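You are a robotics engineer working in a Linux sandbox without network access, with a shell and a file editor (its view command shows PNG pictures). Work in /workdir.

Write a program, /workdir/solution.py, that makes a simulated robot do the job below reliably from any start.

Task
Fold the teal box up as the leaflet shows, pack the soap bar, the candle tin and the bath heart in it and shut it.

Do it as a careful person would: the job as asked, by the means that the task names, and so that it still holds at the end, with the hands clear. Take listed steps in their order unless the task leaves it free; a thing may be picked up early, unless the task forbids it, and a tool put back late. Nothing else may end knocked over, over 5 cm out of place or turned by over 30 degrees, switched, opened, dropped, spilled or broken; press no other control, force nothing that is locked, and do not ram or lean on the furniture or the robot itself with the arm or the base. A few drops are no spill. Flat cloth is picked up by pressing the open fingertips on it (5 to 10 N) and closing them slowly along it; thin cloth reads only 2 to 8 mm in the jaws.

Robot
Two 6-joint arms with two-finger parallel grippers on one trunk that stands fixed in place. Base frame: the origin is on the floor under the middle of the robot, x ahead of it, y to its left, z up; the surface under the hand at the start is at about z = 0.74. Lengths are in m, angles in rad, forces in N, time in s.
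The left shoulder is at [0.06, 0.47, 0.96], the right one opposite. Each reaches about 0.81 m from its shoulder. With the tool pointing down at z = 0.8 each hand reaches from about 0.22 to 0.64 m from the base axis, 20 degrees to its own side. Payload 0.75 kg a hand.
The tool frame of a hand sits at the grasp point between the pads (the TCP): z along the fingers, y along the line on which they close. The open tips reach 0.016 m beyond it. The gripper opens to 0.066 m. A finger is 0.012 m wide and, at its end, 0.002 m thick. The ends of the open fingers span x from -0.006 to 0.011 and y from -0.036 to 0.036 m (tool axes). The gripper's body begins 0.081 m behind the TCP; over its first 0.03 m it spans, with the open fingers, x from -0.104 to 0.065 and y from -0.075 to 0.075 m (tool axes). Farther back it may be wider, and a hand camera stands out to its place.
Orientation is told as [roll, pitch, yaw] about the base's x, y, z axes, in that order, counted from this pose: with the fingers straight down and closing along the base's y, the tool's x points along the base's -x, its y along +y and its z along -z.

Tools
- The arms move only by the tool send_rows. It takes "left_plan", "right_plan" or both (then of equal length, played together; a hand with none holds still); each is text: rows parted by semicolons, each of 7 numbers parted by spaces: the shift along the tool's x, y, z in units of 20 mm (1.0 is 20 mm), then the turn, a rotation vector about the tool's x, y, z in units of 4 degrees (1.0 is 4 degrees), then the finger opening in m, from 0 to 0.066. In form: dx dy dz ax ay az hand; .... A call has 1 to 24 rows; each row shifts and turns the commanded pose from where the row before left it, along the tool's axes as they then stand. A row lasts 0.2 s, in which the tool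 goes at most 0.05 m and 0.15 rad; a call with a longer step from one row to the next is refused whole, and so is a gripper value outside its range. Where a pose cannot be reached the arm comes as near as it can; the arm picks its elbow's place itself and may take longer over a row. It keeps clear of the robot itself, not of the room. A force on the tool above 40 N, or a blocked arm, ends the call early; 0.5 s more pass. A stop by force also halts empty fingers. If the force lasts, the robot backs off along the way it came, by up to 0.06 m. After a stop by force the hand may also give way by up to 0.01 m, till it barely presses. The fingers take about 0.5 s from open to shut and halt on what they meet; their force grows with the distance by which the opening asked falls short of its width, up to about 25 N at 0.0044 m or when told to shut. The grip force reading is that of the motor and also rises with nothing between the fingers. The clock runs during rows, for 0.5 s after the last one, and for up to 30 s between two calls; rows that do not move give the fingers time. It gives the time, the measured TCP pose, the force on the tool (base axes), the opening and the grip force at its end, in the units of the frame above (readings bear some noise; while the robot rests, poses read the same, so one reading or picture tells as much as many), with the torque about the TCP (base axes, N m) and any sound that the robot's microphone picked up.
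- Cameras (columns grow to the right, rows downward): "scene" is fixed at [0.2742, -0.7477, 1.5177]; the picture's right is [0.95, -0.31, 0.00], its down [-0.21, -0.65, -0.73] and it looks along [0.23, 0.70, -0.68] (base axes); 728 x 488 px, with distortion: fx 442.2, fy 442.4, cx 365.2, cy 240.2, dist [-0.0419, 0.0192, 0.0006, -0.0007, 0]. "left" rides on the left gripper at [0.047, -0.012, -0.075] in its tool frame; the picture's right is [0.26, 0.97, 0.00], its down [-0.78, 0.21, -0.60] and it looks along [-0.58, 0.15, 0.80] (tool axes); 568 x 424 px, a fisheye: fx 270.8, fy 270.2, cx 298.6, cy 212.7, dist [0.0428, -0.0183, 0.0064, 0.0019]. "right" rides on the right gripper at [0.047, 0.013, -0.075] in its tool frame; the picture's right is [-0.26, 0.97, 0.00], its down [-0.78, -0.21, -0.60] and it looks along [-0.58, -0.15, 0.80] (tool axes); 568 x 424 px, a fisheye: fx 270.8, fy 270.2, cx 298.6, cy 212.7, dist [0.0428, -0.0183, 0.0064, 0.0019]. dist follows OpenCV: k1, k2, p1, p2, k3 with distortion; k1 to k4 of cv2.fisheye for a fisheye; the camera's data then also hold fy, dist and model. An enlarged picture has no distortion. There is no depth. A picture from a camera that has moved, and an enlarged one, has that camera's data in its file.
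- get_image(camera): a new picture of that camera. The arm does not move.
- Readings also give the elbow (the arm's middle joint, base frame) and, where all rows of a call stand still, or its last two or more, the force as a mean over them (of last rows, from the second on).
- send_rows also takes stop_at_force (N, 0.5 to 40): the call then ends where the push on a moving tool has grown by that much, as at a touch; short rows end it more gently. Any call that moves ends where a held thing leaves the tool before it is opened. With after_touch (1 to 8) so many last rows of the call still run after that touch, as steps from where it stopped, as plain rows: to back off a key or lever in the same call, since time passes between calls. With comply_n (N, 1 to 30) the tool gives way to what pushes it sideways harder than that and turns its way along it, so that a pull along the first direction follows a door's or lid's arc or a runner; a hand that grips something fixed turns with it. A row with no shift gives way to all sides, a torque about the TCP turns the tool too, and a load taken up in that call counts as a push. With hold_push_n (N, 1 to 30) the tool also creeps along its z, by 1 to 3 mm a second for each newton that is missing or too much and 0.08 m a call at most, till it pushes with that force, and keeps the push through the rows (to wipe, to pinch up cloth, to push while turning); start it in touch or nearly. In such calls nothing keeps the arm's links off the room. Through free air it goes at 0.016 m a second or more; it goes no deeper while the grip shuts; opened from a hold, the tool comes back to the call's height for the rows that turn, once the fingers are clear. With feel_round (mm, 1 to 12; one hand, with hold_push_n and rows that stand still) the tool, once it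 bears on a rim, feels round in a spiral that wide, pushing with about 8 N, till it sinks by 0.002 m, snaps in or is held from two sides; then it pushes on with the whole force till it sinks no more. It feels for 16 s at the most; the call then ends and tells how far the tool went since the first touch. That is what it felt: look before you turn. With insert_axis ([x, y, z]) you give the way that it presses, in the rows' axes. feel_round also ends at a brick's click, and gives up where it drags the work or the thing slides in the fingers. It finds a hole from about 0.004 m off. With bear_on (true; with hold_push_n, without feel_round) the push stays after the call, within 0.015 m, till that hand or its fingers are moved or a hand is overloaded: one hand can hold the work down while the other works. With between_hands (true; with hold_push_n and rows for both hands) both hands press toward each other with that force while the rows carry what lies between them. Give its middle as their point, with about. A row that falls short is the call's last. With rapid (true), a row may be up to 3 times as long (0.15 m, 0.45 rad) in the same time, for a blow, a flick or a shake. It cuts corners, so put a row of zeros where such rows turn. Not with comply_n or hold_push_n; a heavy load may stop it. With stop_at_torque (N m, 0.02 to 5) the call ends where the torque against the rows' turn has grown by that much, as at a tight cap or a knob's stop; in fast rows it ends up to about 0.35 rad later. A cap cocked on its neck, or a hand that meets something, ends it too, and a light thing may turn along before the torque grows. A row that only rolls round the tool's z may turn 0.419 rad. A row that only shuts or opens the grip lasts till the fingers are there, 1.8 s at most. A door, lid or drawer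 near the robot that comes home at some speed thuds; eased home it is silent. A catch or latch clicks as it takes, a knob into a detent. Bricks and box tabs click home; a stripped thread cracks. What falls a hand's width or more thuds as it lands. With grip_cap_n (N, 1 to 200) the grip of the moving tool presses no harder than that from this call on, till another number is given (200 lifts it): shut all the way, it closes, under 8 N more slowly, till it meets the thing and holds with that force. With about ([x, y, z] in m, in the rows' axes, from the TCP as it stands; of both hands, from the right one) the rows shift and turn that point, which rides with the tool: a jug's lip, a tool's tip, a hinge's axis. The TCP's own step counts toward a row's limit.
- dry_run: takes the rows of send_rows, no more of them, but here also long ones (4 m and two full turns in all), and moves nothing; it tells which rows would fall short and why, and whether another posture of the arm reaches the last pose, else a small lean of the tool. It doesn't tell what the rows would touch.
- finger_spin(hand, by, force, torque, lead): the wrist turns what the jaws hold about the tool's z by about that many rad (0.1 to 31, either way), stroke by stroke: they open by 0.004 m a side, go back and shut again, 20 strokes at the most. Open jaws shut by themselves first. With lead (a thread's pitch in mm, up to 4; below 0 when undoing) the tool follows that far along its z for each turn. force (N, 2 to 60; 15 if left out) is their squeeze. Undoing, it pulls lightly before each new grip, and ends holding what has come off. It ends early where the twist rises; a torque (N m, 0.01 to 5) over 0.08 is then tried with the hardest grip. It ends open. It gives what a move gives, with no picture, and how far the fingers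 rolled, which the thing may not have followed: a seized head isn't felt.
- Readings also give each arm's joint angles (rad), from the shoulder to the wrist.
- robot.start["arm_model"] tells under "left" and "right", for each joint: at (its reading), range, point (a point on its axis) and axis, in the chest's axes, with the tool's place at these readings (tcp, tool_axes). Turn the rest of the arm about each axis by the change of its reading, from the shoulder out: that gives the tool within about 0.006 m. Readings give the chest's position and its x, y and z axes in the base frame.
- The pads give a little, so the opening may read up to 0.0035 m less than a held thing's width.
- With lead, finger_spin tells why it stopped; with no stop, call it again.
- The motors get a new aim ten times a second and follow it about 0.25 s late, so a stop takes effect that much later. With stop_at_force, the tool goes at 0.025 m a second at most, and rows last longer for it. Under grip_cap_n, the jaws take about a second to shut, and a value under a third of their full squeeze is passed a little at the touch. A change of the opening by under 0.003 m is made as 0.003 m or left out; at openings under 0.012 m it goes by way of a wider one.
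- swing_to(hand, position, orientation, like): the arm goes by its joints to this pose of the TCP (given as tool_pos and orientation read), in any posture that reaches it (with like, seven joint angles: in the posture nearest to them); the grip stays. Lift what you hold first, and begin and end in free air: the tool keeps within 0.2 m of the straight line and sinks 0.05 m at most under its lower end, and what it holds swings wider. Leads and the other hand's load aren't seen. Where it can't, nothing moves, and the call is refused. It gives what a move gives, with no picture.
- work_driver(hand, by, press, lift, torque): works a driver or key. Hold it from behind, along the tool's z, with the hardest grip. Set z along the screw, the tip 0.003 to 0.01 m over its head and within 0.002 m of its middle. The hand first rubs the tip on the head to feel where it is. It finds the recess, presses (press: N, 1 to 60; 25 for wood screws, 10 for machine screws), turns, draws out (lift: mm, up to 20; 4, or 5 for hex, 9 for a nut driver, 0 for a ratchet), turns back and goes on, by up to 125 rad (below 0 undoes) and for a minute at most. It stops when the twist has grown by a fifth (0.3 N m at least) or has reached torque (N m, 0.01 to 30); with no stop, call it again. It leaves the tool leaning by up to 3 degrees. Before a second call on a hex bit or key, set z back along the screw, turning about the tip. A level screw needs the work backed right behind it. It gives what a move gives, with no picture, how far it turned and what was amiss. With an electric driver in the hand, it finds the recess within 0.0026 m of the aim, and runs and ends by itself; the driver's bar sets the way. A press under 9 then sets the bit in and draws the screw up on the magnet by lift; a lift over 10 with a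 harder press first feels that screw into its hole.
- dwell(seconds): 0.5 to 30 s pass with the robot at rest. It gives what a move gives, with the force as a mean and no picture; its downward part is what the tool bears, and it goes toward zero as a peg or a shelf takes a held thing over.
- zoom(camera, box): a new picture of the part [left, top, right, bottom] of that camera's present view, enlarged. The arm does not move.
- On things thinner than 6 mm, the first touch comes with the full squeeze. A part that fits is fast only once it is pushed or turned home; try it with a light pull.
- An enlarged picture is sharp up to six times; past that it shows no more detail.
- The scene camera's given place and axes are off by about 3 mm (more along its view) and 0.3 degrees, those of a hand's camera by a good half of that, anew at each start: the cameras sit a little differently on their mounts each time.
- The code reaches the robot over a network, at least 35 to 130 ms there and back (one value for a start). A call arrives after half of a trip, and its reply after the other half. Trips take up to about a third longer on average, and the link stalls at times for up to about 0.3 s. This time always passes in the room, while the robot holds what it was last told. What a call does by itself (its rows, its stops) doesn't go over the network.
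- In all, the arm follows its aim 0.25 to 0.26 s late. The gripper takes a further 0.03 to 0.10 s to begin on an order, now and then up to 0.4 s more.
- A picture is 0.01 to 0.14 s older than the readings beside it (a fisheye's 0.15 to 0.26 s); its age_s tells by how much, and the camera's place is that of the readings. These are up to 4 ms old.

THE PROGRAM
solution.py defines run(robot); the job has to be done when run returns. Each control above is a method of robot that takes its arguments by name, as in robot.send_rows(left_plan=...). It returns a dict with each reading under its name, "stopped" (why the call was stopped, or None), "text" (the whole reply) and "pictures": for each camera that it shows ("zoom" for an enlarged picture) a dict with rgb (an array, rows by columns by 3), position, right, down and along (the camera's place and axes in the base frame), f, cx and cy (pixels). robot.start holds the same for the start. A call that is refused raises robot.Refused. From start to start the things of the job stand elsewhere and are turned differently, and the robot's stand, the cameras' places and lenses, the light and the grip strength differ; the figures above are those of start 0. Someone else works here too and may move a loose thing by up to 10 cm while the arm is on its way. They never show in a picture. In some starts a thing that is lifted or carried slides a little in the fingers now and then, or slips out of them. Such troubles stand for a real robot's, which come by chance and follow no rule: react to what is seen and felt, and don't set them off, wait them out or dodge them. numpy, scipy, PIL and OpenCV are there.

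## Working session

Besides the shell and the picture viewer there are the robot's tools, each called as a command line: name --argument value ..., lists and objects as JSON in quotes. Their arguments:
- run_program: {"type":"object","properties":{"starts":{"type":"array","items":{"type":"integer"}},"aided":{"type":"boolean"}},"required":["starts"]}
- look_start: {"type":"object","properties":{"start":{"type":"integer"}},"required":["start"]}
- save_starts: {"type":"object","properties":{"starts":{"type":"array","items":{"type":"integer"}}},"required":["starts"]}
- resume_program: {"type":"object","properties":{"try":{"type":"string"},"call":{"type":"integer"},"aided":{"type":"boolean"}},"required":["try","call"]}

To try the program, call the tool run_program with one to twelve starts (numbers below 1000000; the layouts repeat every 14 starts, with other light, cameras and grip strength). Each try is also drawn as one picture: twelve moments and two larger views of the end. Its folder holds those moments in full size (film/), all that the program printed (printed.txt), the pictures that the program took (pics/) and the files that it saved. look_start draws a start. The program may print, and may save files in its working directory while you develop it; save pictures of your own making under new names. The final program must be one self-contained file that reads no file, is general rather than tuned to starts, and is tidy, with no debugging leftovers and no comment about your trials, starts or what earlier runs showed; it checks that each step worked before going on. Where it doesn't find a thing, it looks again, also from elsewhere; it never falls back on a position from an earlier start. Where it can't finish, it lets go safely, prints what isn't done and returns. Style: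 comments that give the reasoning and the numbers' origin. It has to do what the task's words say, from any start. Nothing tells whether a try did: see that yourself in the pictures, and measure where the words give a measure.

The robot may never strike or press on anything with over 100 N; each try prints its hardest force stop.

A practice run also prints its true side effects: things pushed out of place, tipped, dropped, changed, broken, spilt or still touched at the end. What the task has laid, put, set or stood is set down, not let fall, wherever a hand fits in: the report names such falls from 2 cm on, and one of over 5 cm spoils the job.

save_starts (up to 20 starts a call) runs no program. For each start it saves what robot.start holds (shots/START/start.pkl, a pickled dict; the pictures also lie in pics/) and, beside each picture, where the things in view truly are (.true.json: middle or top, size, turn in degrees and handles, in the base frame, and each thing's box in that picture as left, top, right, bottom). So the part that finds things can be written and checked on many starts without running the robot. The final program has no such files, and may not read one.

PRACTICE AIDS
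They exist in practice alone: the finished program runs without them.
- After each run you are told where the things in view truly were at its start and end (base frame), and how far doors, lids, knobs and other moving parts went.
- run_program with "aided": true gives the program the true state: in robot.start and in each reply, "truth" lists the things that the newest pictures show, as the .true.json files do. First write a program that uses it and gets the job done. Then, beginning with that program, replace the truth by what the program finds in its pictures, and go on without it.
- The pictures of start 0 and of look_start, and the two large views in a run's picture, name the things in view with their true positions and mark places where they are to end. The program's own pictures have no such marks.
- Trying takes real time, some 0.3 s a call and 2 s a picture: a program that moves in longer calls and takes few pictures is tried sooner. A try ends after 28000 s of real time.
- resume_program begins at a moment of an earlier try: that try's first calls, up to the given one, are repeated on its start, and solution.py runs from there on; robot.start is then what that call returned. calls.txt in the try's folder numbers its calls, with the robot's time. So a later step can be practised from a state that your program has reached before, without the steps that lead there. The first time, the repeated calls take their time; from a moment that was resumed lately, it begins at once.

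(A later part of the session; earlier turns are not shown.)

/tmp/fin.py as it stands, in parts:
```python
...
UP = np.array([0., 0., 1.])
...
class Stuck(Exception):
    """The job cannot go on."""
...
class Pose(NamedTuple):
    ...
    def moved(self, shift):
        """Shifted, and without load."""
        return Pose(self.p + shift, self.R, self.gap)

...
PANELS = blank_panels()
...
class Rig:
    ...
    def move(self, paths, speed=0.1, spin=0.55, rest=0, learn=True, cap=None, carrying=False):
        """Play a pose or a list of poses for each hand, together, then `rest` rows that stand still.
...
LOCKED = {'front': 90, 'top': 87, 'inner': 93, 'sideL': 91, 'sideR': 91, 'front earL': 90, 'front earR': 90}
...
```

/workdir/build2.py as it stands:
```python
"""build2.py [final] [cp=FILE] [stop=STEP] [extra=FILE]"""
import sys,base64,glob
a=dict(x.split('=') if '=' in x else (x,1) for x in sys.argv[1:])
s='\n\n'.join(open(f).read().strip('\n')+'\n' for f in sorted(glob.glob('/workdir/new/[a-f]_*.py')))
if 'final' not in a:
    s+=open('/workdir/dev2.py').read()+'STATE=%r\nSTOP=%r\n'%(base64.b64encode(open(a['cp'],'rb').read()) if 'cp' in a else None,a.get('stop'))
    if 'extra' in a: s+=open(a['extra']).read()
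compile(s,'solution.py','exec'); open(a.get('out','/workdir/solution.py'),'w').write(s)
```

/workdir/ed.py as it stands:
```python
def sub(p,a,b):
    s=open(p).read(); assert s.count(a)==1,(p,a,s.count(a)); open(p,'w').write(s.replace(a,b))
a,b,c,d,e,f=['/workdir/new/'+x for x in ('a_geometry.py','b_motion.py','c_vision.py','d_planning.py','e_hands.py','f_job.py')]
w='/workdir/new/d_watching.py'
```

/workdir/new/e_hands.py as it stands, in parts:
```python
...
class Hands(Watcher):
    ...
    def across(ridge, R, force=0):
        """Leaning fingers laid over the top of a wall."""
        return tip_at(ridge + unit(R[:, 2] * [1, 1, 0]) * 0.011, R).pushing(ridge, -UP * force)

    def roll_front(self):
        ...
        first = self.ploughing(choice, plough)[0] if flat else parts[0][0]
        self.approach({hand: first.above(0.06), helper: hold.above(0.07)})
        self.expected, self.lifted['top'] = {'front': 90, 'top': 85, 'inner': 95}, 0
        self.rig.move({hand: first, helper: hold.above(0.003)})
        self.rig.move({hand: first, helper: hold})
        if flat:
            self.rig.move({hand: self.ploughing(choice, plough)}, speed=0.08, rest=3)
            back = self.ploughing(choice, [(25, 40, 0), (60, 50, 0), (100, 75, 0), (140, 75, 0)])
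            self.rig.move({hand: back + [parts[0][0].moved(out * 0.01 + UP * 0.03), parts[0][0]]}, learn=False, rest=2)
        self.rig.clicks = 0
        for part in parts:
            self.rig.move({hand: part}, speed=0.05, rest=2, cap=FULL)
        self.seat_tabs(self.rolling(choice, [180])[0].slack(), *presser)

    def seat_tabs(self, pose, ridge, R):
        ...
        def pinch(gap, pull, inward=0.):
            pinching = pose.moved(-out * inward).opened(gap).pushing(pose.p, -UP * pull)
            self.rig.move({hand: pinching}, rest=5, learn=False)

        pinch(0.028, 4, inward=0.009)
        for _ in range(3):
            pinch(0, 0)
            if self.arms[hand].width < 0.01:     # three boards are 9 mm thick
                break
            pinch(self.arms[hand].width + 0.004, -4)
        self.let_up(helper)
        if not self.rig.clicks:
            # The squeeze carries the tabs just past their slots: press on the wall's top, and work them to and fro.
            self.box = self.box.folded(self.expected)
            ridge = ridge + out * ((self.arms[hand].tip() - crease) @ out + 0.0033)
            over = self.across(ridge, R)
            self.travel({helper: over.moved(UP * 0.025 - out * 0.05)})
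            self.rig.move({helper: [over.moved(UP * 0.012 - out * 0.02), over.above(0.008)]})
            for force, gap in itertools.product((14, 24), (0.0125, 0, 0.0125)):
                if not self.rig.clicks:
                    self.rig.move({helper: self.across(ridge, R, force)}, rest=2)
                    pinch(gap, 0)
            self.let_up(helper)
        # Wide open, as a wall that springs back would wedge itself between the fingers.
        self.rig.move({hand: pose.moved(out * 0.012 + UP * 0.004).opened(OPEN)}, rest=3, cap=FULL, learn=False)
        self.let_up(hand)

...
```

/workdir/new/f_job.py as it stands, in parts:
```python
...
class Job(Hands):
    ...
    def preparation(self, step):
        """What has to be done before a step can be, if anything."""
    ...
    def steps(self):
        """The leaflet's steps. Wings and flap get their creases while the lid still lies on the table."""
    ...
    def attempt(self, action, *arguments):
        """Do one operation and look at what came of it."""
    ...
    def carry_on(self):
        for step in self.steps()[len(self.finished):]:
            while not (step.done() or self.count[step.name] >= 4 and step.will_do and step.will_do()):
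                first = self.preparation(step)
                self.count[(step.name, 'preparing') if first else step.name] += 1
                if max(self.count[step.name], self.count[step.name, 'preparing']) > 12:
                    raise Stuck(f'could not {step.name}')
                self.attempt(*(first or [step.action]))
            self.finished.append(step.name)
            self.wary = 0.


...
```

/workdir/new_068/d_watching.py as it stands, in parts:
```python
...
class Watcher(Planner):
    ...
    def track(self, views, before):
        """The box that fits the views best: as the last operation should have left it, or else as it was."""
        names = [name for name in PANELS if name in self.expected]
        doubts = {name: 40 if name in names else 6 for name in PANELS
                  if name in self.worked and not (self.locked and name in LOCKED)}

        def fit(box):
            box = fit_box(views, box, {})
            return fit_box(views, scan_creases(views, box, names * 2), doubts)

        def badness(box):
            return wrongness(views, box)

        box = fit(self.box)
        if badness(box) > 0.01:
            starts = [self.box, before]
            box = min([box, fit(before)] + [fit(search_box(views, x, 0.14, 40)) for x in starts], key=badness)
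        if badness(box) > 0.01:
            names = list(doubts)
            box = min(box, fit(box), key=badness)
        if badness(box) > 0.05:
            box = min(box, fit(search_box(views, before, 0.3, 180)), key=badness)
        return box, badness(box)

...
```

View /workdir/pics/s.png

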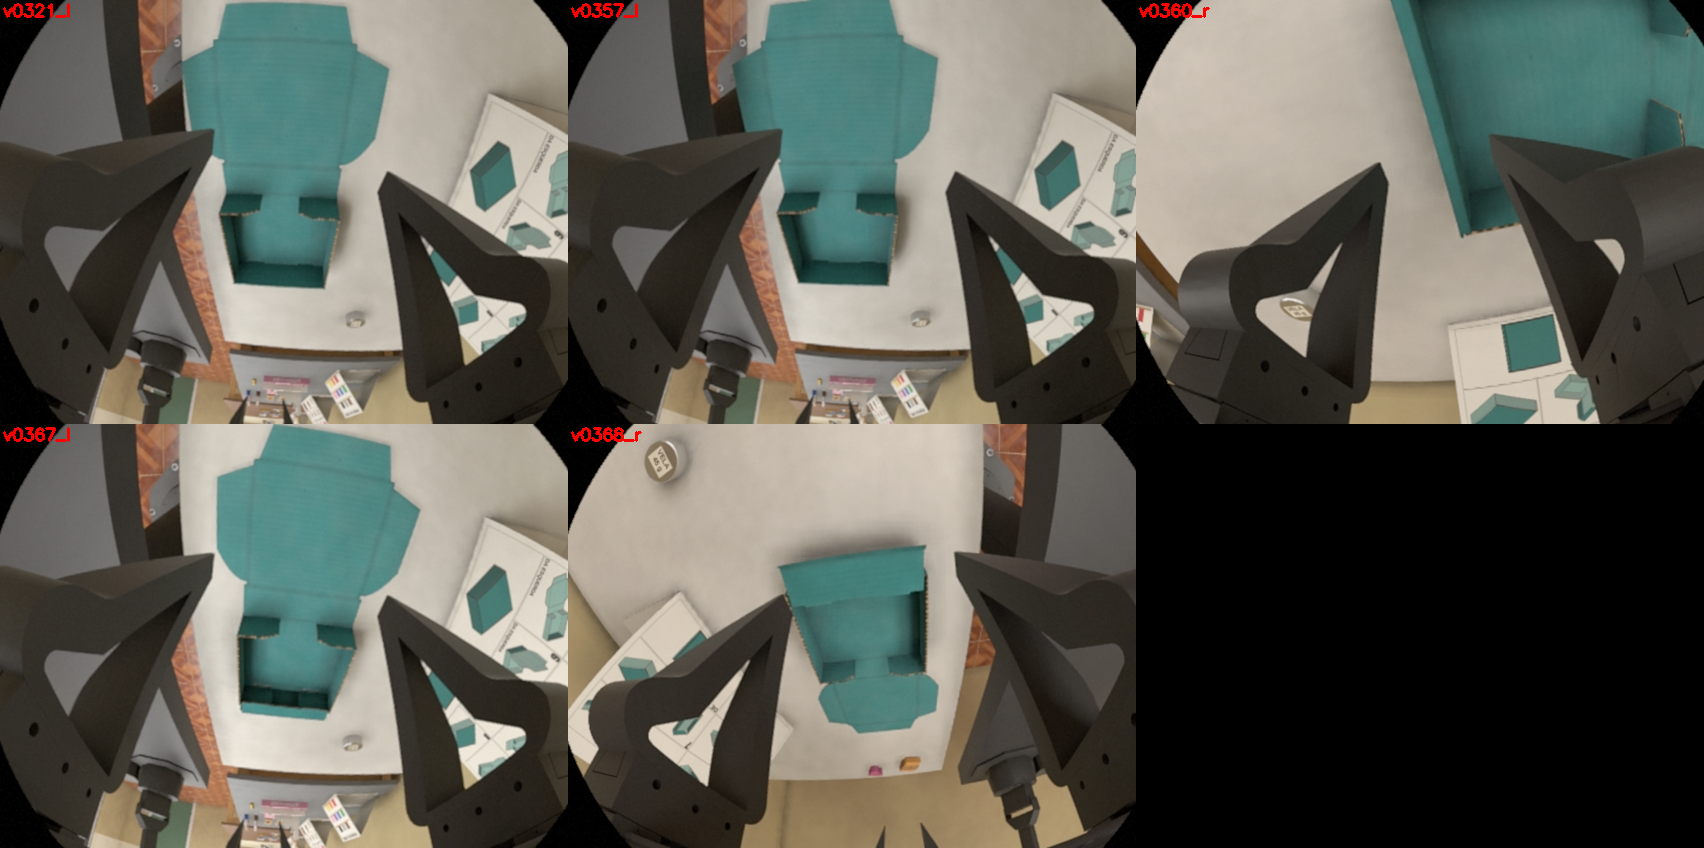

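```bash
cd /workdir && ./S 069_start137 100 290 | cut -c1-170; ./M 069_start137 270 298 150 | grep -v cpu | tail -22; grep -n "heard\|click" dev2.py | head; sed -n 226,240p new/e_hands.py; head -c 600 runs/069_start137/calls.txt
```

```text
--- 069_start137
#102 sideR ¦ (341,-11,1.2) sR 19
#114 sideR ¦ (338,-11,2.6) sR 92 feR -37 beR -37
#130 sideL slide [385. -15.   0.] ¦ (378,-14,0.9) 
#140 sideL slide [385. -15.   0.] ¦ (386,-15,0.4) 
#150 sideL ¦ (388,-18,0.6) sL 14
#162 sideL ¦ (385,-22,-0.0) sL 94 feL -38 beL -37
#179 back earR ¦ (375,-26,-1.6) beR 92
#194 back earL ¦ (379,-25,-1.0) beL 95
#209 front earR ¦ (366,-21,-1.3) feR 91
#224 front earL ¦ (370,-21,-1.5) feL 96
#239 roll front wall front ¦ (370,-17,-0.6) top 7 inner 3
#252 roll front wall front ¦ plan roll_front:1692 r other_arm=0.04 ¦ (364,-18,2.6) front 92 top 80 inner 91
#289 roll front wall front ¦ plan roll_front:1692 r other_arm=0.04 ¦ (359,-15,4.9) front 92 top 77 inner 92
#276 pinch:1721 | r [-44 -88 9] e[1 0 1] F[-1 0 -1] w 12.2 q0
#277 seat_tabs:1739 | l [65 -101 56] e[0 -2 -1] F[-1 0 23] w 0.0 q21
#278 pinch:1721 | r [-42 -88 10] e[3 0 1] F[0 -1 1] w 12.2 q0
#279 seat_tabs:1739 | l [65 -101 56] e[0 -2 -1] F[-2 0 24] w 0.0 q20
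#280 pinch:1721 | r [-42 -88 10] e[3 0 1] F[1 -2 2] w 8.4 q26
#281 seat_tabs:1739 | l [65 -101 56] e[0 -2 -1] F[-2 1 26] w 0.0 q20
#282 pinch:1721 | r [-44 -88 7] e[1 0 -1] F[2 2 1] w 12.5 q1
#283 let_up:1442 | l [63 -101 127] e[-2 0 -9] F[-1 0 -1] w 0.0 q20
#284 seat_tabs:1743 | r [-42 -103 11] e[3 -3 -2] F[1 2 -2] w 66.1 q0
#285 let_up:1442 | r [-41 -105 87] e[0 -2 -3] F[-1 0 0] w 66.1 q0
#287 travel:1256 | l [-15 300 244] e[-2 1 1] F[3 -2 1] w 63.8 q0 | r [-6 -198 242] e[1 -3 -2] F[1 0 -2] w 66.1 q0
== look #289 618s (364,-18,2.6) w0.000 front 92 top 80 inner 91
== #289 roll the front wall fold_front
== plan roll_front:1692 r other_arm=0.04
#291 travel:1256 | r [-47 -145 110] e[-2 1 -2] F[0 1 1] w 66.1 q0 | l [-45 38 73] e[0 -2 0] F[-1 3 0] w 0.0 q20
 #292 wrongness 0.000 approach:1412
#293 roll_front:1703 | r [-44 -145 54] e[1 1 2] F[-2 -1 1] w 66.1 q0 | l [-46 39 6] e[-1 -1 0] F[0 -1 0] w 0.0 q21
#294 roll_front:1704 | r [-45 -146 51] e[0 1 -1] F[2 1 0] w 66.1 q0 | l [-46 41 2] e[-1 1 -1] F[-1 2 30] w 0.0 q21
#295 roll_front:1711 | r [-46 -71 67] e[-1 2 2] F[-1 -6 -2] w 66.1 q0
#296 roll_front:1711 | r [-54 -82 35] e[-9 -1 -10] F[0 -5 1] w 21.7 q5
#297 roll_front:1711 | r [-50 -79 21] e[-5 1 -5] F[-1 -7 4] w 22.8 q3
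#298 pinch:1721 | r [-47 -78 6] e[-2 1 -3] F[-1 -2 2] w 27.0 q2
32:                    if line.startswith('heard'): log('   #%d'%D.n,line[:110],f='moves.txt' if 'click' in line else 'log.txt')
        """The inner finger turns the inner wall over by these angles, while the outer one backs the front wall."""
        along, lean, flip = choice
        crease, out, _ = self.box.crease('front', along)
        path = []
        for angle in angles:
            turned = max(angle, 20)
            (c, s), (c2, s2) = cos_sin(turned), cos_sin(turned / 2)
            # Of two creases only 7 mm apart the weaker would take the whole fold. Pushed close by them, the first
            # has much the longer lever, and folds until it meets the ears; then the second follows.
            lever = np.interp(angle, [30, 120, 150, 180], [0.010, 0.018, 0.034, 0.044])
            point = (crease + UP * depth_of('front') + depth_of('top') * (UP * c2 - out * s2)
                     + lever * (UP * c - out * s) + HALF * (out * c + UP * s))
            # The raised wall has sprung back by half, so the finger starts well outside.
            point += (out * 0.08 - UP * 0.014) * (turned - angle) / 20
            c, s = cos_sin(np.interp(angle, [60, 90, 120, 150], [52, 35, 15, 0]))
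1 7.8 s send_rows
2 7.9 s get_image
3 8.2 s get_image
4 8.3 s get_image
5 11.9 s send_rows
6 12.0 s get_image
7 12.2 s get_image
8 14.6 s send_rows
9 14.7 s get_image
10 14.8 s get_image
11 19.2 s send_rows
12 19.3 s get_image
13 19.5 s get_image
14 24.6 s send_rows
15 24.6 s get_image
16 24.9 s get_image
17 29.3 s send_rows
18 32.4 s send_rows
19 32.5 s get_image
20 32.7 s get_image
21 38.1 s send_rows
22 38.2 s get_image
23 38.4 s get_image
24 53.1 s send_rows
25 53.2 s get_image
26 53.4 s get_image
27 56.3 s get_image
28 59.5 s send_rows
29 59.6 s get_image
30 59.7 s get_image
31 63.7 s sen
```

```bash
cd /workdir && for d in runs/06[389]_*; do echo -n "${d:5} rolls $(grep -c 'plan roll_front\|XX' $d/log.txt) "; awk '/pinch:/{n++; last=$0} /pinch:/&&n==2{second=$0} END{print "pinches",n, second}' $d/moves.txt | sed 's/  */ /g; s/pinch:[0-9]* //' | tr '\n' ' '; grep -o "front [0-9]* top [0-9]* inner [0-9]*" $d/log.txt | head -3 | tr '\n' ';'; echo; done
```

```text
063_start100 rolls 1 pinches 3 #279 | l uvz [ 49 -86 8] err [-4 -2 -1] F [-1 -3 3] w 8.4 sq 19 front 90 top 77 inner 94;
063_start101 rolls 1 pinches 6 #243 | r uvz [-48 -87 8] err [-3 1 -1] F [1 5 1] w 8.4 sq 33 front 89 top 90 inner 95;
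063_start102 rolls 1 pinches 6 #199 | l uvz [ 45 -85 8] err [ 0 -3 0] F [ 0 -2 0] w 15.8 sq 12 front 90 top 80 inner 92;
063_start103 rolls 0 pinches  
063_start104 rolls 1 pinches 3 #250 | l uvz [ 45 -87 10] err [ 0 -1 1] F [0 0 2] w 8.3 sq 30 front 91 top 80 inner 93;
063_start98 rolls 1 pinches 3 #259 | l uvz [ 44 -87 10] err [ 1 -1 2] F [ 0 -3 2] w 8.1 sq 27 front 92 top 85 inner 95;
063_start99 rolls 1 pinches 3 #250 | l uvz [ 48 -90 6] err [-3 1 -3] F [ 0 -5 0] w 8.5 sq 27 front 91 top 93 inner 96;
068_start105 rolls 1 pinches 3 #234 | l uvz [ 46 -86 14] err [-1 -2 5] F [ 0 -3 2] w 8.4 sq 25 front 91 top 82 inner 93;
068_start106 rolls 1 pinches 4 #289 | l uvz [ 46 -87 10] err [-1 -1 1] F [-2 1 2] w 8.3 sq 23 front 91 top 79 inner 98;
068_start107 rolls 1 pinches 4 #271 | l uvz [ 45 -87 11] err [-1 -1 2] F [-3 -1 5] w 8.4 sq 26 front 91 top 82 inner 95;
068_start108 rolls 1 pinches 3 #263 | l uvz [ 48 -88 10] err [-3 0 1] F [-2 0 5] w 8.5 sq 16 front 90 top 78 inner 91;
068_start109 rolls 1 pinches 4 #289 | r uvz [-44 -86 12] err [1 2 3] F [-1 2 2] w 8.2 sq 29 front 94 top 83 inner 92;
068_start110 rolls 1 pinches 4 #249 | l uvz [ 47 -87 7] err [-2 -1 -1] F [ 0 -4 0] w 8.5 sq 20 front 92 top 81 inner 93;
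068_start111 rolls 1 pinches 4 #242 | l uvz [ 49 -86 8] err [-4 -2 0] F [ 0 -4 -1] w 8.4 sq 25 front 91 top 83 inner 91;
069_start112 rolls 1 pinches 4 #253 | l uvz [ 41 -89 9] err [3 1 0] F [-3 1 4] w 8.3 sq 25 front 90 top 76 inner 95;
069_start113 rolls 1 pinches 6 #237 | l uvz [ 47 -89 6] err [-3 1 -2] F [-1 -4 2] w 8.6 sq 18 front 91 top 84 inner 96;
069_start114 rolls 1 pinches 3 #259 | l uvz [ 51 -87 9] err [-5 -1 0] F [-2 -2 -1] w 8.1 sq 27 front 91 top 89 inner 96;
069_start115 rolls 2 pinches 16 #224 | r uvz [-44 -87 10] err [1 1 2] F [0 2 1] w 8.1 sq 24 front 90 top 80 inner 83;front 90 top 81 inner 90;
069_start116 rolls 1 pinches 3 #224 | l uvz [ 41 -87 13] err [ 4 -1 4] F [-2 -2 3] w 8.3 sq 27 front 92 top 85 inner 89;
069_start117 rolls 1 pinches 4 #285 | l uvz [ 45 -88 10] err [-1 0 2] F [ 0 -2 2] w 8.4 sq 21 front 91 top 85 inner 89;
069_start118 rolls 1 pinches 4 #242 | l uvz [ 46 -88 13] err [-1 0 4] F [-1 0 3] w 8.6 sq 28 front 90 top 76 inner 95;
069_start131 rolls 1 pinches 3 #294 | l uvz [ 51 -88 13] err [-6 -1 5] F [ 1 -1 0] w 8.3 sq 27 front 90 top 83 inner 87;
069_start132 rolls 1 pinches 4 #260 | l uvz [ 48 -89 9] err [-3 0 0] F [ 0 -4 -1] w 8.3 sq 26 front 89 top 86 inner 90;
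069_start137 rolls 3 pinches 24 #266 | r uvz [-45 -86 8] err [0 2 0] F [-1 5 0] w 8.4 sq 26 front 92 top 80 inner 91;front 92 top 77 inner 92;front 91 top 77 inner 95;
```

```bash
cd /workdir && grep -n -A8 "^def flat_ways" new/d_planning.py; grep -n -A7 "^def pointing\|^def tip_at\|^def corner_drop" new/a_geometry.py; grep -n "TIP_X\b" new/a_geometry.py | head -2; grep -n -B1 -A3 "'inner'\|'top'" new/a_geometry.py | cut -c1-150| head -24; for d in runs/06[389]_*; do echo -n "${d:12} "; awk '/pinch:/{n++} /seat_tabs:/&&/uvz/{k++; if(k==2) p=$0} /heard/{h=h" "n"/"k":"gsub(/click/,"")} END{print p, h}' $d/moves.txt | sed 's/  */ /g; s/seat_tabs:[0-9]* //' ; done
```

```text
79:def flat_ways(direction, rolls):
80-    """Ways to lay shut fingers about along a direction, as flat as the wrist allows."""
81-    return [(abs(aside) / 100 + (58 - lean) / 50, pointing(compass(direction) + aside, lean, roll))
82-            for aside in range(-30, 31, 15) for lean in (50, 58) for roll in rolls]
83-
84-
85-def grip_ways(places, dear):
86-    """Ways to set the jaws across a crease, (mm along it, lean, flip); a lean of `dear` degrees is disliked by 1."""
87-    return [(abs(lean) / dear + 0.1 * k, (along, lean, flip))
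104:def pointing(heading, lean, roll=0.):
105-    """Tool axes with the fingers leaning from straight down towards a compass heading."""
106-    return turn(UP * np.radians(heading)) @ turn([0, -np.radians(lean), 0]) @ HANGING @ turn(UP * np.radians(roll))
107-
108-
109-def closing(line, lean=0., flip=1, down=-UP):
110-    """Tool axes that close along a line; the fingers point `down` as far as they can, then lean about that line."""
111-    y = unit(line) * flip
--
116:def tip_at(point, R, gap=0., pad=None):
117-    """Pose with the middle of the finger ends at a point; with `pad`, the end of the finger that faces that way."""
118-    offset = R @ [TIP_X, 0, TIP]
119-    if pad is not None:
120-        offset = offset - R[:, 1] * np.sign(R[:, 1] @ pad) * gap / 2
121-    return Pose(point - offset, R, gap)
122-
123-
124:def corner_drop(R, pad=None):
125-    """How far the lowest corner of a leaning finger end (about 10 by 2 mm) lies under the point placed by tip_at."""
126-    across = abs(R[2, 1]) if pad is None else max(0, R[2, 1] * np.sign(R[:, 1] @ pad))
127-    return 0.0052 * abs(R[2, 0]) + 0.0017 * across
128-
129-
130-# ---------------------------------------------------------------- the box
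131-
28:TIP_X = 0.0035                       # ... and their middle this far along the tool's x
118:    offset = R @ [TIP_X, 0, TIP]
154-            ('front', 'floor', -91.5, [(87.5, -142.6), (87.5, -91.5)]),
155:            ('top', 'front', -142.6, [(83.5, -149.3), (83.5, -142.6)]),
156:            ('inner', 'top', -149.3,
157-             [(29.5, -197.3), (32, -200.3), (62, -200.3), (64.8, -197.3), (80.2, -197.3), (83.3, -149.3)]),
158-            ('back', 'floor', 91.5, [(86.3, 91.5), (86.3, 142.6)]),
159-            ('lid', 'back', 142.6, [(81.9, 142.6), (81.9, 315.6)]),
rt100 #285 | r uvz [ -64 -102 57] err [-1 3 0] F [-3 -4 18] w 0.0 sq 22 2/2:2
rt101 #248 | l uvz [ 65 -101 58] err [ 0 -1 2] F [-5 7 20] w 0.0 sq 26 5/5:2
rt102 #207 | r uvz [ -65 -101 56] err [0 1 0] F [-3 -4 17] w 0.0 sq 15 5/2:2
rt103  
rt104 #256 | r uvz [ -64 -100 57] err [-1 2 1] F [-4 -5 18] w 0.0 sq 26 2/2:2
rt98 #265 | r uvz [ -64 -100 59] err [-1 1 2] F [-5 -4 18] w 0.0 sq 26 2/2:2
rt99 #256 | r uvz [ -63 -102 54] err [-2 1 -2] F [-3 -2 16] w 0.0 sq 21 2/2:2
rt105 #240 | r uvz [-64 -99 57] err [-1 3 1] F [-3 -3 17] w 0.0 sq 26 2/2:2
rt106 #295 | r uvz [ -65 -101 56] err [ 0 3 -1] F [-5 -6 18] w 0.0 sq 20 3/2:2
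rt107 #277 | r uvz [ -63 -101 56] err [-1 2 0] F [-3 -3 17] w 0.0 sq 22 3/2:2
rt108 #269 | r uvz [ -65 -100 57] err [0 1 1] F [-1 -3 18] w 0.0 sq 22 2/2:2
rt109 #295 | l uvz [ 64 -102 57] err [-1 -2 1] F [-5 4 18] w 0.0 sq 23 3/2:2
rt110 #255 | r uvz [-64 -99 55] err [-1 1 -2] F [-2 -2 16] w 0.0 sq 17 3/3:2
rt111 #248 | r uvz [-65 -99 56] err [-1 2 0] F [-5 -3 16] w 0.0 sq 24 3/3:2
rt112 #259 | r uvz [ -65 -103 58] err [0 2 1] F [-3 -5 18] w 0.0 sq 26 3/3:2
rt113 #243 | r uvz [ -64 -101 55] err [-1 1 -2] F [-4 -4 18] w 0.0 sq 24 5/4:2
rt114 #265 | r uvz [ -65 -101 56] err [ 0 3 -1] F [-2 -2 16] w 0.0 sq 26 2/2:2
rt115 #230 | l uvz [ 64 -98 57] err [-1 -1 1] F [-4 5 18] w 0.0 sq 19 16/15:2
rt116 #229 | r uvz [ -63 -101 57] err [-2 2 0] F [-1 -3 17] w 0.0 sq 22 2/2:2
rt117 #291 | r uvz [ -64 -100 55] err [-1 1 -1] F [-4 -6 19] w 0.0 sq 24 3/2:2
rt118 #248 | r uvz [ -66 -100 57] err [1 1 1] F [-3 -7 20] w 0.0 sq 20 3/2:2
rt131 #300 | r uvz [ -63 -101 54] err [-2 2 -2] F [-4 -3 18] w 0.0 sq 23 2/2:2
rt132 #266 | r uvz [ -64 -103 57] err [-1 2 1] F [-4 -5 18] w 0.0 sq 26 3/3:2
rt137 #271 | l uvz [ 64 -100 56] err [-1 -1 -1] F [-3 1 16] w 0.0 sq 21 
```

```bash
cd /workdir && sed -n 120,202p new/b_motion.py; sed -n 1,75p dev2.py; ./M 069_start115 268 282 120 | grep -v cpu
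```

```text
             for a, b in pairs]
    return max(1, int(np.ceil(max(sizes))))


class Rig:
    """The robot, addressed in the true base frame."""

    def __init__(self, robot):
        self.robot = robot
        self.arms = {hand: Arm(robot.start, hand) for hand in HANDS}
        self.scene_error = np.zeros(6)
        self.clicks = 0

    def call(self, tool, **arguments):
        try:
            reply = getattr(self.robot, tool)(**arguments)
        except self.robot.Refused as refusal:
            raise Trouble(f'{tool} was refused: {refusal}') from refusal
        self.clicks += sum(line.count('click') for line in reply['text'].split('\n') if line.startswith('heard'))
        if tool != 'get_image':
            for arm in self.arms.values():
                arm.read(reply)
        return reply

    def wait(self, seconds):
        self.call('dwell', seconds=seconds)

    def move(self, paths, speed=0.1, spin=0.55, rest=0, learn=True, cap=None, carrying=False):
        """Play a pose or a list of poses for each hand, together, then `rest` rows that stand still.

        A hand that is left out keeps its push. With `learn`, hands that end free and unloaded update their sag.
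        """
        paths = {**{hand: arm.goal() for hand, arm in self.arms.items() if arm.row.load.any()}, **paths}
        paths = {hand: [path] if isinstance(path, Pose) else path for hand, path in paths.items()}
        poses = {hand: [self.arms[hand].goal()] for hand in paths}
        for leg in range(max(map(len, paths.values()))):
            ends = {hand: (poses[hand][-1], path[min(leg, len(path) - 1)]) for hand, path in paths.items()}
            count = pieces_needed(ends.values(), speed * 0.2, spin * 0.2)
            for hand, (a, b) in ends.items():
                poses[hand] += [a.towards(b, (k + 1) / count) for k in range(count)]
        arms = [self.arms[hand] for hand in paths]
        todo = list(zip(*(arm.rows(poses[arm.hand][1:] + poses[arm.hand][-1:] * rest) for arm in arms)))
        while todo:
            before = [arm.q for arm in arms]
            todo = self.send(arms, todo, cap, carrying)
        for arm, q in zip(arms, before):
            if learn and not arm.row.load.any():
                # A joint that hardly moved may just be stuck in its friction, so its error counts less.
                gain = np.where(np.abs(arm.q - q) > 0.002, 0.6, 0.4)
                arm.sag = np.clip(arm.sag + gain * (arm.row.aim - arm.q), -0.03, 0.03)

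    def send(self, arms, todo, cap, carrying):
        """Send as many of the rows as one call takes; gives back the others."""
        split, last = [], [arm.row for arm in arms]
        for rows in todo:
            # The lead jumps where a joint turns round, which may take a row over its limits of 0.05 m and 0.15 rad.
            count = pieces_needed([(a.command, b.command) for a, b in zip(last, rows)], 0.048, 0.145)
            split += [[b._replace(command=a.command.towards(b.command, (k + 1) / count).opened(b.command.gap))
                       for a, b in zip(last, rows)] for k in range(count)]
            last = rows
        size = int(np.ceil(len(split) / np.ceil(len(split) / 24)))
        plans = {f'{arm.hand}_plan': arm.plan_text(list(rows)) for arm, rows in zip(arms, zip(*split[:size]))}
        reply = self.call('send_rows', **plans, **({'grip_cap_n': cap} if cap else {}))
        for arm, row in zip(arms, split[size - 1]):
            arm.row = row
        stop = reply['stopped'] or ('a pose is out of reach' if 'out of reach' in reply['text'] else None)
        if not stop:
            return split[size:]
        where = re.search(r'row (\d+)', stop)
        if 'left the tool' in stop and where and not carrying:
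            # Card that slides off a finger stops the call like a lost load; go on from that row.
            for arm in self.arms.values():
                arm.row = arm.row._replace(command=arm.reading.opened(arm.row.command.gap))
            return split[min(int(where.group(1)), size - 1):]
        for arm in self.arms.values():
            arm.halt(arm.row.command.gap if carrying else arm.width)
        raise Trouble(stop)

    def picture(self, name):
        picture = self.call('get_image', camera=name)['pictures'][name]
        return View(name, picture, self.arms.get(name)).posed(self)




# ======== development hooks (not part of the final program)
import base64, sys, os, pickle, types, time, traceback, zlib
np.set_printoptions(precision=1, suppress=True, linewidth=220)
NAMES={'teal box':'floor','teal box lid':'lid','teal box inner wall':'inner','teal box back wall':'back','teal box front wall':'front','teal box wall top':'top','teal box right side':'sideR','teal box left side':'sideL','teal box right lid wing':'wingR','teal box left lid wing':'wingL','teal box right front ear':'front earR','teal box left front ear':'front earL','teal box right back ear':'back earR','teal box left back ear':'back earL','teal box lid flap':'flap'}
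_mod=types.ModuleType('solmod'); sys.modules['solmod']=_mod
for _c in (Pose,Box,Chain,Row,Arm,Rig,Find,Leaflet,Job,View,Sighting,Place): _c.__module__='solmod'; setattr(_mod,_c.__name__,_c)
class D: n=0; t=0.; truth={}; job=None; saving=True; oracle=False; sense={}
def log(*a,f='log.txt'):
    s=' '.join(str(x) for x in a)+'\n'
    open(f,'a').write(s)
    if f=='log.txt': open('moves.txt','a').write('== '+s)
def short(n): return n.replace('front ear','fe').replace('back ear','be').replace('side','s').replace('wing','w')
def who(k=2):
    fr=sys._getframe(k); return '%s:%d'%(fr.f_code.co_name,fr.f_lineno)
def print(*a): log('PRINT #%d'%D.n,*a); __builtins__['print'](*a) if isinstance(__builtins__,dict) else __builtins__.print(*a)
def wrap_method(cls,name):
    def deco(f):
        old=getattr(cls,name); setattr(cls,name,lambda *a,**k: f(old,*a,**k)); return f
    return deco
@wrap_method(Rig,'call')
def _(old,self,tool,**k):
    class Spy:
        Refused=self.robot.Refused
        def __getattr__(s,name):
            def f(**kk):
                D.n+=1; r=getattr(rb,name)(**kk); D.t=r.get('time',D.t); D.reply=r
                D.truth.update({t['name']:dict(t,n=D.n) for t in r.get('truth') or [] if 'pictures' in r and r['pictures']})
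                D.now={NAMES[t['name']]:t['now'] for t in r.get('truth') or [] if 'now' in t and t['name'] in NAMES}
                for line in r['text'].split('\n'):
                    if line.startswith('heard'): log('   #%d'%D.n,line[:110],f='moves.txt' if 'click' in line else 'log.txt')
                if 'command' in r['text'] and not r.get('stopped'): log('   #%d text:'%D.n,[l[:260] for l in r['text'].split('\n') if 'command' in l])
                if r.get('stopped'): log('   #%d stop:'%D.n,r['stopped'][:130],f='moves.txt')
                return r
            return f
    rb=self.robot; self.robot=Spy()
    try: return old(self,tool,**k)
    finally: self.robot=rb
@wrap_method(Rig,'move')
def _(old,self,paths,*a,**k):
    w=who(3)
    try: old(self,paths,*a,**k)
    finally:
        s=''
        for h in paths:
            arm=self.arms[h]; b=D.job.box; tip=arm.tip()
            s+=' | %s uvz %s err %s F %s w %.1f sq %.0f'%(h[0],np.r_[b.local(tip),(tip[2]-TABLE)*1000].round().astype(int),((arm.tool().p-arm.goal().p)*1000).round().astype(int),arm.force.round().astype(int),arm.width*1000,arm.squeeze)
        log('#%d %s'%(D.n,w)+s,*['%s %.0f'%(short(n),D.now[n]) for n in D.job.expected if n in D.now],f='moves.txt')
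@wrap_method(Rig,'picture')
def _(old,self,name):
    v=old(self,name); v.n=D.n
    if D.saving:
        p=D.reply['pictures'][name]
        pickle.dump(dict(pic=dict(p,rgb=cv2.imencode('.png',p['rgb'])[1]),name=name,camera=tuple(v.camera[:2]),q=getattr(v,'q',None),lens=getattr(v,'lens',None),truth=D.reply.get('truth'),box=(D.job.box.pose,D.job.box.angles),leaflet=D.job.leaflet,width=self.arms[name].width if name!='scene' else 0,by=who(4)),open('v%04d_%s.pkl'%(D.n,name[0]),'wb'))
    return v
def tight(job,hand,path,*a,**k):
    m=job.margins(hand,path,*a,**k); return ' '.join('%s=%.2f'%(n.replace(' ','_'),x) for n,x in m.items() if x<0.35),min(m.values())
@wrap_method(Planner,'best')
def _(old,self,hand,options,*a,**k):
    c=old(self,hand,options,*a,**k); o=[x for x in options if x.choice is c][0]; s,m=tight(self,hand,o.path,*a,**k)
    if s: log('   plan',who(3),hand[0],s,f='log.txt' if m<0.1 else 'moves.txt')
    return c
@wrap_method(Planner,'best_pair')
def _(old,self,hand,options,helpers,box=None,touch=(),helper_touch=()):
    a,b=old(self,hand,options,helpers,box,touch,helper_touch); A=[x for x in options if x.choice is a][0]; B=[x for x in helpers if x.choice is b][0]
    for h,o,t,av in ((hand,A,touch,B.path),(other(hand),B,helper_touch,None)):
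        s,m=tight(self,h,o.path,box,t,av)
        if s: log('   plan',who(3),h[0],s,f='log.txt' if m<0.1 else 'moves.txt')
    return a,b
@wrap_method(Hands,'plan_carry')
def _(old,self,name,*a):
    r=old(self,name,*a); s,m=tight(self,r[1],r[2:],touch=(name,),avoid=[self.arms[other(r[1])].goal()])
    if s and who(3).startswith('carry'): log('   plan',who(3),r[1][0],s,f='log.txt' if m<0.1 else 'moves.txt')
    return r
#268 seat_tabs:1739 | l [64 -100 57] e[-1 -2 1] F[-3 2 18] w 0.0 q19
#269 pinch:1721 | r [-44 -86 10] e[1 2 2] F[-1 -2 1] w 12.2 q0
#270 seat_tabs:1739 | l [64 -100 57] e[-1 -2 1] F[-3 2 29] w 0.0 q20
#271 pinch:1721 | r [-43 -86 10] e[1 2 2] F[-2 -2 0] w 12.6 q0
#272 seat_tabs:1739 | l [64 -100 57] e[-1 -2 1] F[-2 2 28] w 0.0 q19
#273 pinch:1721 | r [-43 -86 10] e[2 2 1] F[-1 -2 1] w 8.5 q24
#274 seat_tabs:1739 | l [64 -100 57] e[-1 -2 1] F[-3 2 28] w 0.0 q20
#275 pinch:1721 | r [-45 -87 9] e[0 1 0] F[1 2 1] w 12.6 q0
 #276 heard: click, click
#276 let_up:1442 | l [62 -99 130] e[-2 1 -7] F[0 0 -2] w 0.0 q20
#277 seat_tabs:1743 | r [-43 -99 13] e[1 1 0] F[1 3 -2] w 65.9 q0
#278 let_up:1442 | r [-42 -99 94] e[1 0 1] F[0 -1 -2] w 65.9 q0
#280 travel:1256 | l [-2 287 243] e[-2 2 0] F[3 -2 1] w 63.6 q0 | r [-21 -211 245] e[1 -2 1] F[-1 1 -2] w 65.9 q0
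== look #282 622s (368,2,4.4) w0.000 front 90 top 81 inner 90
== #282 fold the wingL shift_tray [385. -15. -0.]
```

```bash
cd /workdir && python3 - <<'EOF'
from ed import *
sub(e,"""            # The squeeze carries the tabs just past their slots: press on the wall's top, and work them to and fro.
""","""            # The squeeze carries the tabs just past their slots, so press on the wall's top.
""")
sub(e,"""            for force, gap in itertools.product((14, 24), (0.0125, 0, 0.0125)):
                if not self.rig.clicks:
                    self.rig.move({helper: self.across(ridge, R, force)}, rest=2)
                    pinch(gap, 0)
""","""            # That may pin the tabs to the floor. Easing off lets them creep back, and a pinch drives them over again.
            rising = np.linspace(0, 1, 8)
            strokes = (rising, 0.0135), (1 - rising, 0.0135), (rising, 0)
            for force, (shares, gap) in itertools.product((14, 24, 18), strokes):
                if not self.rig.clicks:
                    self.rig.move({helper: [self.across(ridge, R, force * x) for x in shares]}, rest=2, learn=False)
                    pinch(gap, 0)
""")
sub(e,"""        self.rig.clicks = 0
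        for part in parts:""","""        for part in parts:""")
sub(e,"""            self.rig.move({hand: back + [parts[0][0].moved(out * 0.01 + UP * 0.03), parts[0][0]]}, learn=False, rest=2)
""","""            self.rig.move({hand: back + [parts[0][0].moved(out * 0.01 + UP * 0.03), parts[0][0]]}, learn=False, rest=2)
        self.rig.clicks = 0
""")
sub(w,"""        doubts = {name: 40 if name in names else 6 for name in PANELS
                  if name in self.worked and not (self.locked and name in LOCKED)}
""","""        fixed = LOCKED if self.locked and self.rig.clicks else ()
        doubts = {name: 40 if name in names else 6 for name in PANELS if name in self.worked and name not in fixed}
""")
sub(f,"""        for step in self.steps()[len(self.finished):]:
            while not (step.done() or self.count[step.name] >= 4 and step.will_do and step.will_do()):
                first = self.preparation(step)
                self.count[(step.name, 'preparing') if first else step.name] += 1
                if max(self.count[step.name], self.count[step.name, 'preparing']) > 12:
                    raise Stuck(f'could not {step.name}')
                self.attempt(*(first or [step.action]))
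            self.finished.append(step.name)
            self.wary = 0.
""","""        steps = self.steps()
        while len(self.finished) < len(steps):
            step = steps[len(self.finished)]
            if self.locked and self.box['front'] < 70:     # taken for locked without a click, it has sprung open
                self.locked = False
                del self.finished[self.finished.index('roll the front wall'):]
            elif step.done() or self.count[step.name] >= 4 and step.will_do and step.will_do():
                self.finished.append(step.name)
                self.wary = 0.
            else:
                first = self.preparation(step)
                self.count[(step.name, 'preparing') if first else step.name] += 1
                if max(self.count[step.name], self.count[step.name, 'preparing']) > 12:
                    raise Stuck(f'could not {step.name}')
                self.attempt(*(first or [step.action]))
""")
EOF
./S 069_start115 180 300 | cut -c1-150;  ./S 069_start115 | grep "45 N" | cut -c1-200; python3 build2.py cp=runs/069_start137/cp0252.pkl "stop=fold the wingL"; grep -n "STOP" dev2.py | cut -c1-200
```

```text
--- 069_start115
#181 front earL ¦ #190 stopped in row 1 (left hand): the force on the tool passed its limit at 45 N  ¦ (372,-18,0.4) feL 97
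#197 roll front wall front ¦ (376,-7,-0.1) top 9 inner 6 feR 82
#210 roll front wall front ¦ plan roll_front:1692 r other_arm=0.04 ¦ (373,-3,2.6) front 90 top 80 inner 83
#248 roll front wall front ¦ plan roll_front:1692 r other_arm=0.04 ¦ (368,2,4.4) front 90 top 81 inner 90
#282 wingL shift_tray [385. -15.  -0.] ¦ (384,-13,0.2) 
#292 wingL ¦ (385,-14,0.4) wL 16
#181 front earL ¦ #190 stopped in row 1 (left hand): the force on the tool passed its limit at 45 N  ¦ (372,-18,0.4) feL 97
122:    if STOP and STOP in self.finished+[self.steps()[len(self.finished)].name]*bool(self.steps()[len(self.finished)].done()): raise SystemExit
```

resume_program --try "069_start137" --call 252 --aided true

```text
start 137: the program ran to its end; ended at 733 s after 86 calls; force stops 0; side effects: none; picture: runs/070_start137/film.png
truly, at the start (base frame, m): teal box middle [0.44, -0.056, 0.741], turned -7.0 degrees; soap bar middle [0.328, 0.366, 0.752], turned -107.0 degrees; teal box inside top [0.441, -0.054, 0.743], turned -7.0 degrees; candle tin middle [0.587, -0.309, 0.753], turned 100.0 degrees; bath heart middle [0.482, 0.382, 0.751], turned 118.0 degrees; teal box left lid wing middle [0.369, 0.188, 0.741], turned to 0.0 degrees (shut 90.0, open 0.0); teal box lid middle [0.469, 0.171, 0.741], turned to 0.0 degrees (shut 90.0, open 0.0); teal box left back ear middle [0.344, 0.074, 0.741], turned to 0.0 degrees (shut 90.0, open 0.0); teal box lid flap middle [0.483, 0.278, 0.741], turned to 0.0 degrees (shut 90.0, open 0.0); teal box back wall middle [0.455, 0.06, 0.741], turned to -0.0 degrees (shut 90.0, open 0.0); teal box left side middle [0.329, -0.042, 0.741], turned to 0.0 degrees (shut 90.0, open 0.0); teal box left front ear middle [0.314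, -0.159, 0.741], turned to -0.0 degrees (shut 90.0, open 0.0); teal box front wall middle [0.426, -0.172, 0.741], turned to -0.0 degrees (shut 90.0, open 0.0); teal box right lid wing middle [0.571, 0.162, 0.741], turned to 0.0 degrees (shut 90.0, open 0.0); teal box wall top middle [0.422, -0.201, 0.741], turned to -0.0 degrees (shut 90.0, open 0.0); teal box inner wall middle [0.418, -0.229, 0.741], turned to 0.0 degrees (shut 90.0, open 0.0)
truly, at the end (base frame, m): teal box middle [0.392, -0.028, 0.742], turned -1.0 degrees; soap bar middle [0.331, 0.567, 0.752], turned -107.0 degrees; teal box inside top [0.392, -0.026, 0.743], turned -1.0 degrees; candle tin middle [0.587, -0.309, 0.753], turned 100.0 degrees; bath heart middle [0.448, 0.603, 0.751], turned 117.0 degrees; teal box wall top middle [0.391, -0.116, 0.793], turned to 80.8 degrees (shut 90.0, open 0.0); teal box front wall middle [0.391, -0.12, 0.767], turned to 89.5 degrees (shut 90.0, open 0.0); teal box left lid wing middle [0.314, 0.206, 0.761], turned to 93.1 degrees (shut 90.0, open 0.0); teal box inner wall middle [0.391, -0.113, 0.768], turned to 98.3 degrees (shut 90.0, open 0.0); teal box lid flap middle [0.396, 0.309, 0.742], turned to 0.3 degrees (shut 90.0, open 0.0); teal box lid middle [0.395, 0.201, 0.741], turned to 0.0 degrees (shut 90.0, open 0.0); teal box right lid wing middle [0.497, 0.204, 0.742], turned to 0.1 degrees (shut 90.0, open 0.0); teal box left side middle [0.306, -0.027, 0.767], turned to 90.8 degrees (shut 90.0, open 0.0); teal box right side middle [0.479, -0.029, 0.767], turned to 90.5 degrees (shut 90.0, open 0.0); teal box left back ear middle [0.336, 0.06, 0.767], turned to 92.2 degrees (shut 90.0, open 0.0); teal box back wall middle [0.394, 0.089, 0.741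], turned to -0.0 degrees (shut 90.0, open 0.0)
truly, parts that move: teal box left lid wing turns from 90 (shut) to 0 (open) degrees: 0 at the start, 0 to 172 on the way, 93.1 at the end; teal box lid turns from 90 (shut) to 0 (open) degrees: 0 at the start, 0 to 0.1 on the way, 0 at the end; teal box left back ear turns from 90 (shut) to 0 (open) degrees: 0 at the start, -68.9 to 172 on the way, 92.2 at the end; teal box lid flap turns from 90 (shut) to 0 (open) degrees: 0 at the start, 0 to 0.3 on the way, 0.3 at the end; teal box back wall turns from 90 (shut) to 0 (open) degrees: -0 at the start, -0.6 to 0.1 on the way, -0 at the end; teal box left side turns from 90 (shut) to 0 (open) degrees: 0 at the start, 0 to 158 on the way, 90.8 at the end; teal box left front ear turns from 90 (shut) to 0 (open) degrees: -0 at the start, -69 to 172 on the way, 89.6 at the end; teal box front wall turns from 90 (shut) to 0 (open) degrees: -0 at the start, -0.1 to 90.8 on the way, 89.5 at the end
```

```bash
cd /workdir && ./M 070_start137 262 292 150 | grep -v cpu; grep -c heard runs/070_start137/moves.txt
```

```text
#262 roll_front:1711 | r [-47 -80 41] e[-2 2 -4] F[-1 -3 7] w 23.2 q2 front 91 top 98 inner 27
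 #263 stop: stopped in row 5 (right hand): the held thing left the tool; the commanded pose is now the measured one
#264 roll_front:1711 | r [-44 -78 24] e[1 2 -2] F[-2 -4 7] w 24.3 q4 front 90 top 97 inner 56
#265 pinch:1721 | r [-44 -77 9] e[1 2 0] F[-1 -3 4] w 27.4 q7 front 90 top 97 inner 60
#266 pinch:1721 | r [-43 -86 10] e[1 1 2] F[0 3 -2] w 8.4 q20 front 90 top 71 inner 109
#267 let_up:1442 | l [-48 42 76] e[-3 1 -6] F[-1 0 -2] w 0.0 q20 front 90 top 71 inner 109
#269 travel:1256 | l [63 -50 79] e[-2 -1 -3] F[-3 2 2] w 0.0 q21 front 90 top 71 inner 109
#270 seat_tabs:1736 | l [64 -99 63] e[-1 0 -2] F[-4 4 1] w 0.0 q21 front 90 top 71 inner 109
#271 seat_tabs:1742 | l [64 -101 56] e[-1 -2 -1] F[-2 1 16] w 0.0 q20 front 90 top 72 inner 109
#272 pinch:1721 | r [-43 -89 10] e[2 -1 1] F[-1 -2 0] w 13.3 q0 front 90 top 70 inner 108
#273 seat_tabs:1742 | l [64 -101 56] e[-1 -2 0] F[-2 1 2] w 0.0 q20 front 90 top 70 inner 108
#274 pinch:1721 | r [-43 -89 10] e[2 -1 1] F[-1 -3 1] w 13.3 q0 front 90 top 70 inner 108
#275 seat_tabs:1742 | l [64 -99 56] e[-1 0 0] F[0 -2 13] w 0.0 q20 front 90 top 69 inner 109
#276 pinch:1721 | r [-43 -89 10] e[2 -1 1] F[-1 -3 1] w 8.4 q26 front 90 top 70 inner 110
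#277 seat_tabs:1742 | l [64 -99 56] e[-1 0 -1] F[3 -4 21] w 0.0 q20 front 90 top 71 inner 110
#278 pinch:1721 | r [-43 -89 9] e[2 -1 0] F[-1 -3 2] w 13.3 q0 front 90 top 70 inner 109
#279 seat_tabs:1742 | l [64 -99 57] e[-1 0 1] F[0 -1 0] w 0.0 q21 front 90 top 70 inner 108
#280 pinch:1721 | r [-43 -88 9] e[2 0 0] F[-1 -2 1] w 13.3 q0 front 90 top 70 inner 108
#281 seat_tabs:1742 | l [65 -100 56] e[0 -1 -1] F[-3 2 27] w 0.0 q21 front 90 top 70 inner 108
#282 pinch:1721 | r [-43 -89 9] e[2 -1 0] F[-1 -2 1] w 8.4 q26 front 90 top 71 inner 109
#283 seat_tabs:1742 | l [67 -100 56] e[2 -1 0] F[0 1 20] w 0.0 q20 front 90 top 71 inner 109
 #284 heard: click, click
#284 pinch:1721 | r [-42 -88 9] e[3 0 0] F[-1 -1 0] w 13.3 q0 front 90 top 80 inner 99
#285 let_up:1442 | l [66 -98 128] e[-1 1 -8] F[0 1 -2] w 0.0 q21 front 90 top 81 inner 98
#286 seat_tabs:1746 | r [-43 -102 11] e[2 -2 -2] F[1 3 -2] w 66.1 q0 front 90 top 81 inner 98
#287 let_up:1442 | r [-40 -104 89] e[4 -2 -2] F[0 -2 -2] w 66.1 q0 front 90 top 81 inner 98
#289 travel:1256 | l [-13 302 244] e[0 3 0] F[2 -1 1] w 63.8 q0 | r [-5 -199 241] e[2 -4 -3] F[0 0 -1] w 66.1 q0 front 90 top 81 inner 98
== look #291 629s (366,-15,2.1) w0.001 e(-6,3,0.2) front 91/90 top 78/81 inner 92/98 candle(583,-304)e6 soap(324,567)e7 bath(437,601)e11
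== #291 fold the wingL shift_tray [385. -15. 0.]
#292 travel:1256 | r [2 -89 104] e[2 -1 -1] F[-2 -3 0] w 41.0 q0
1
```

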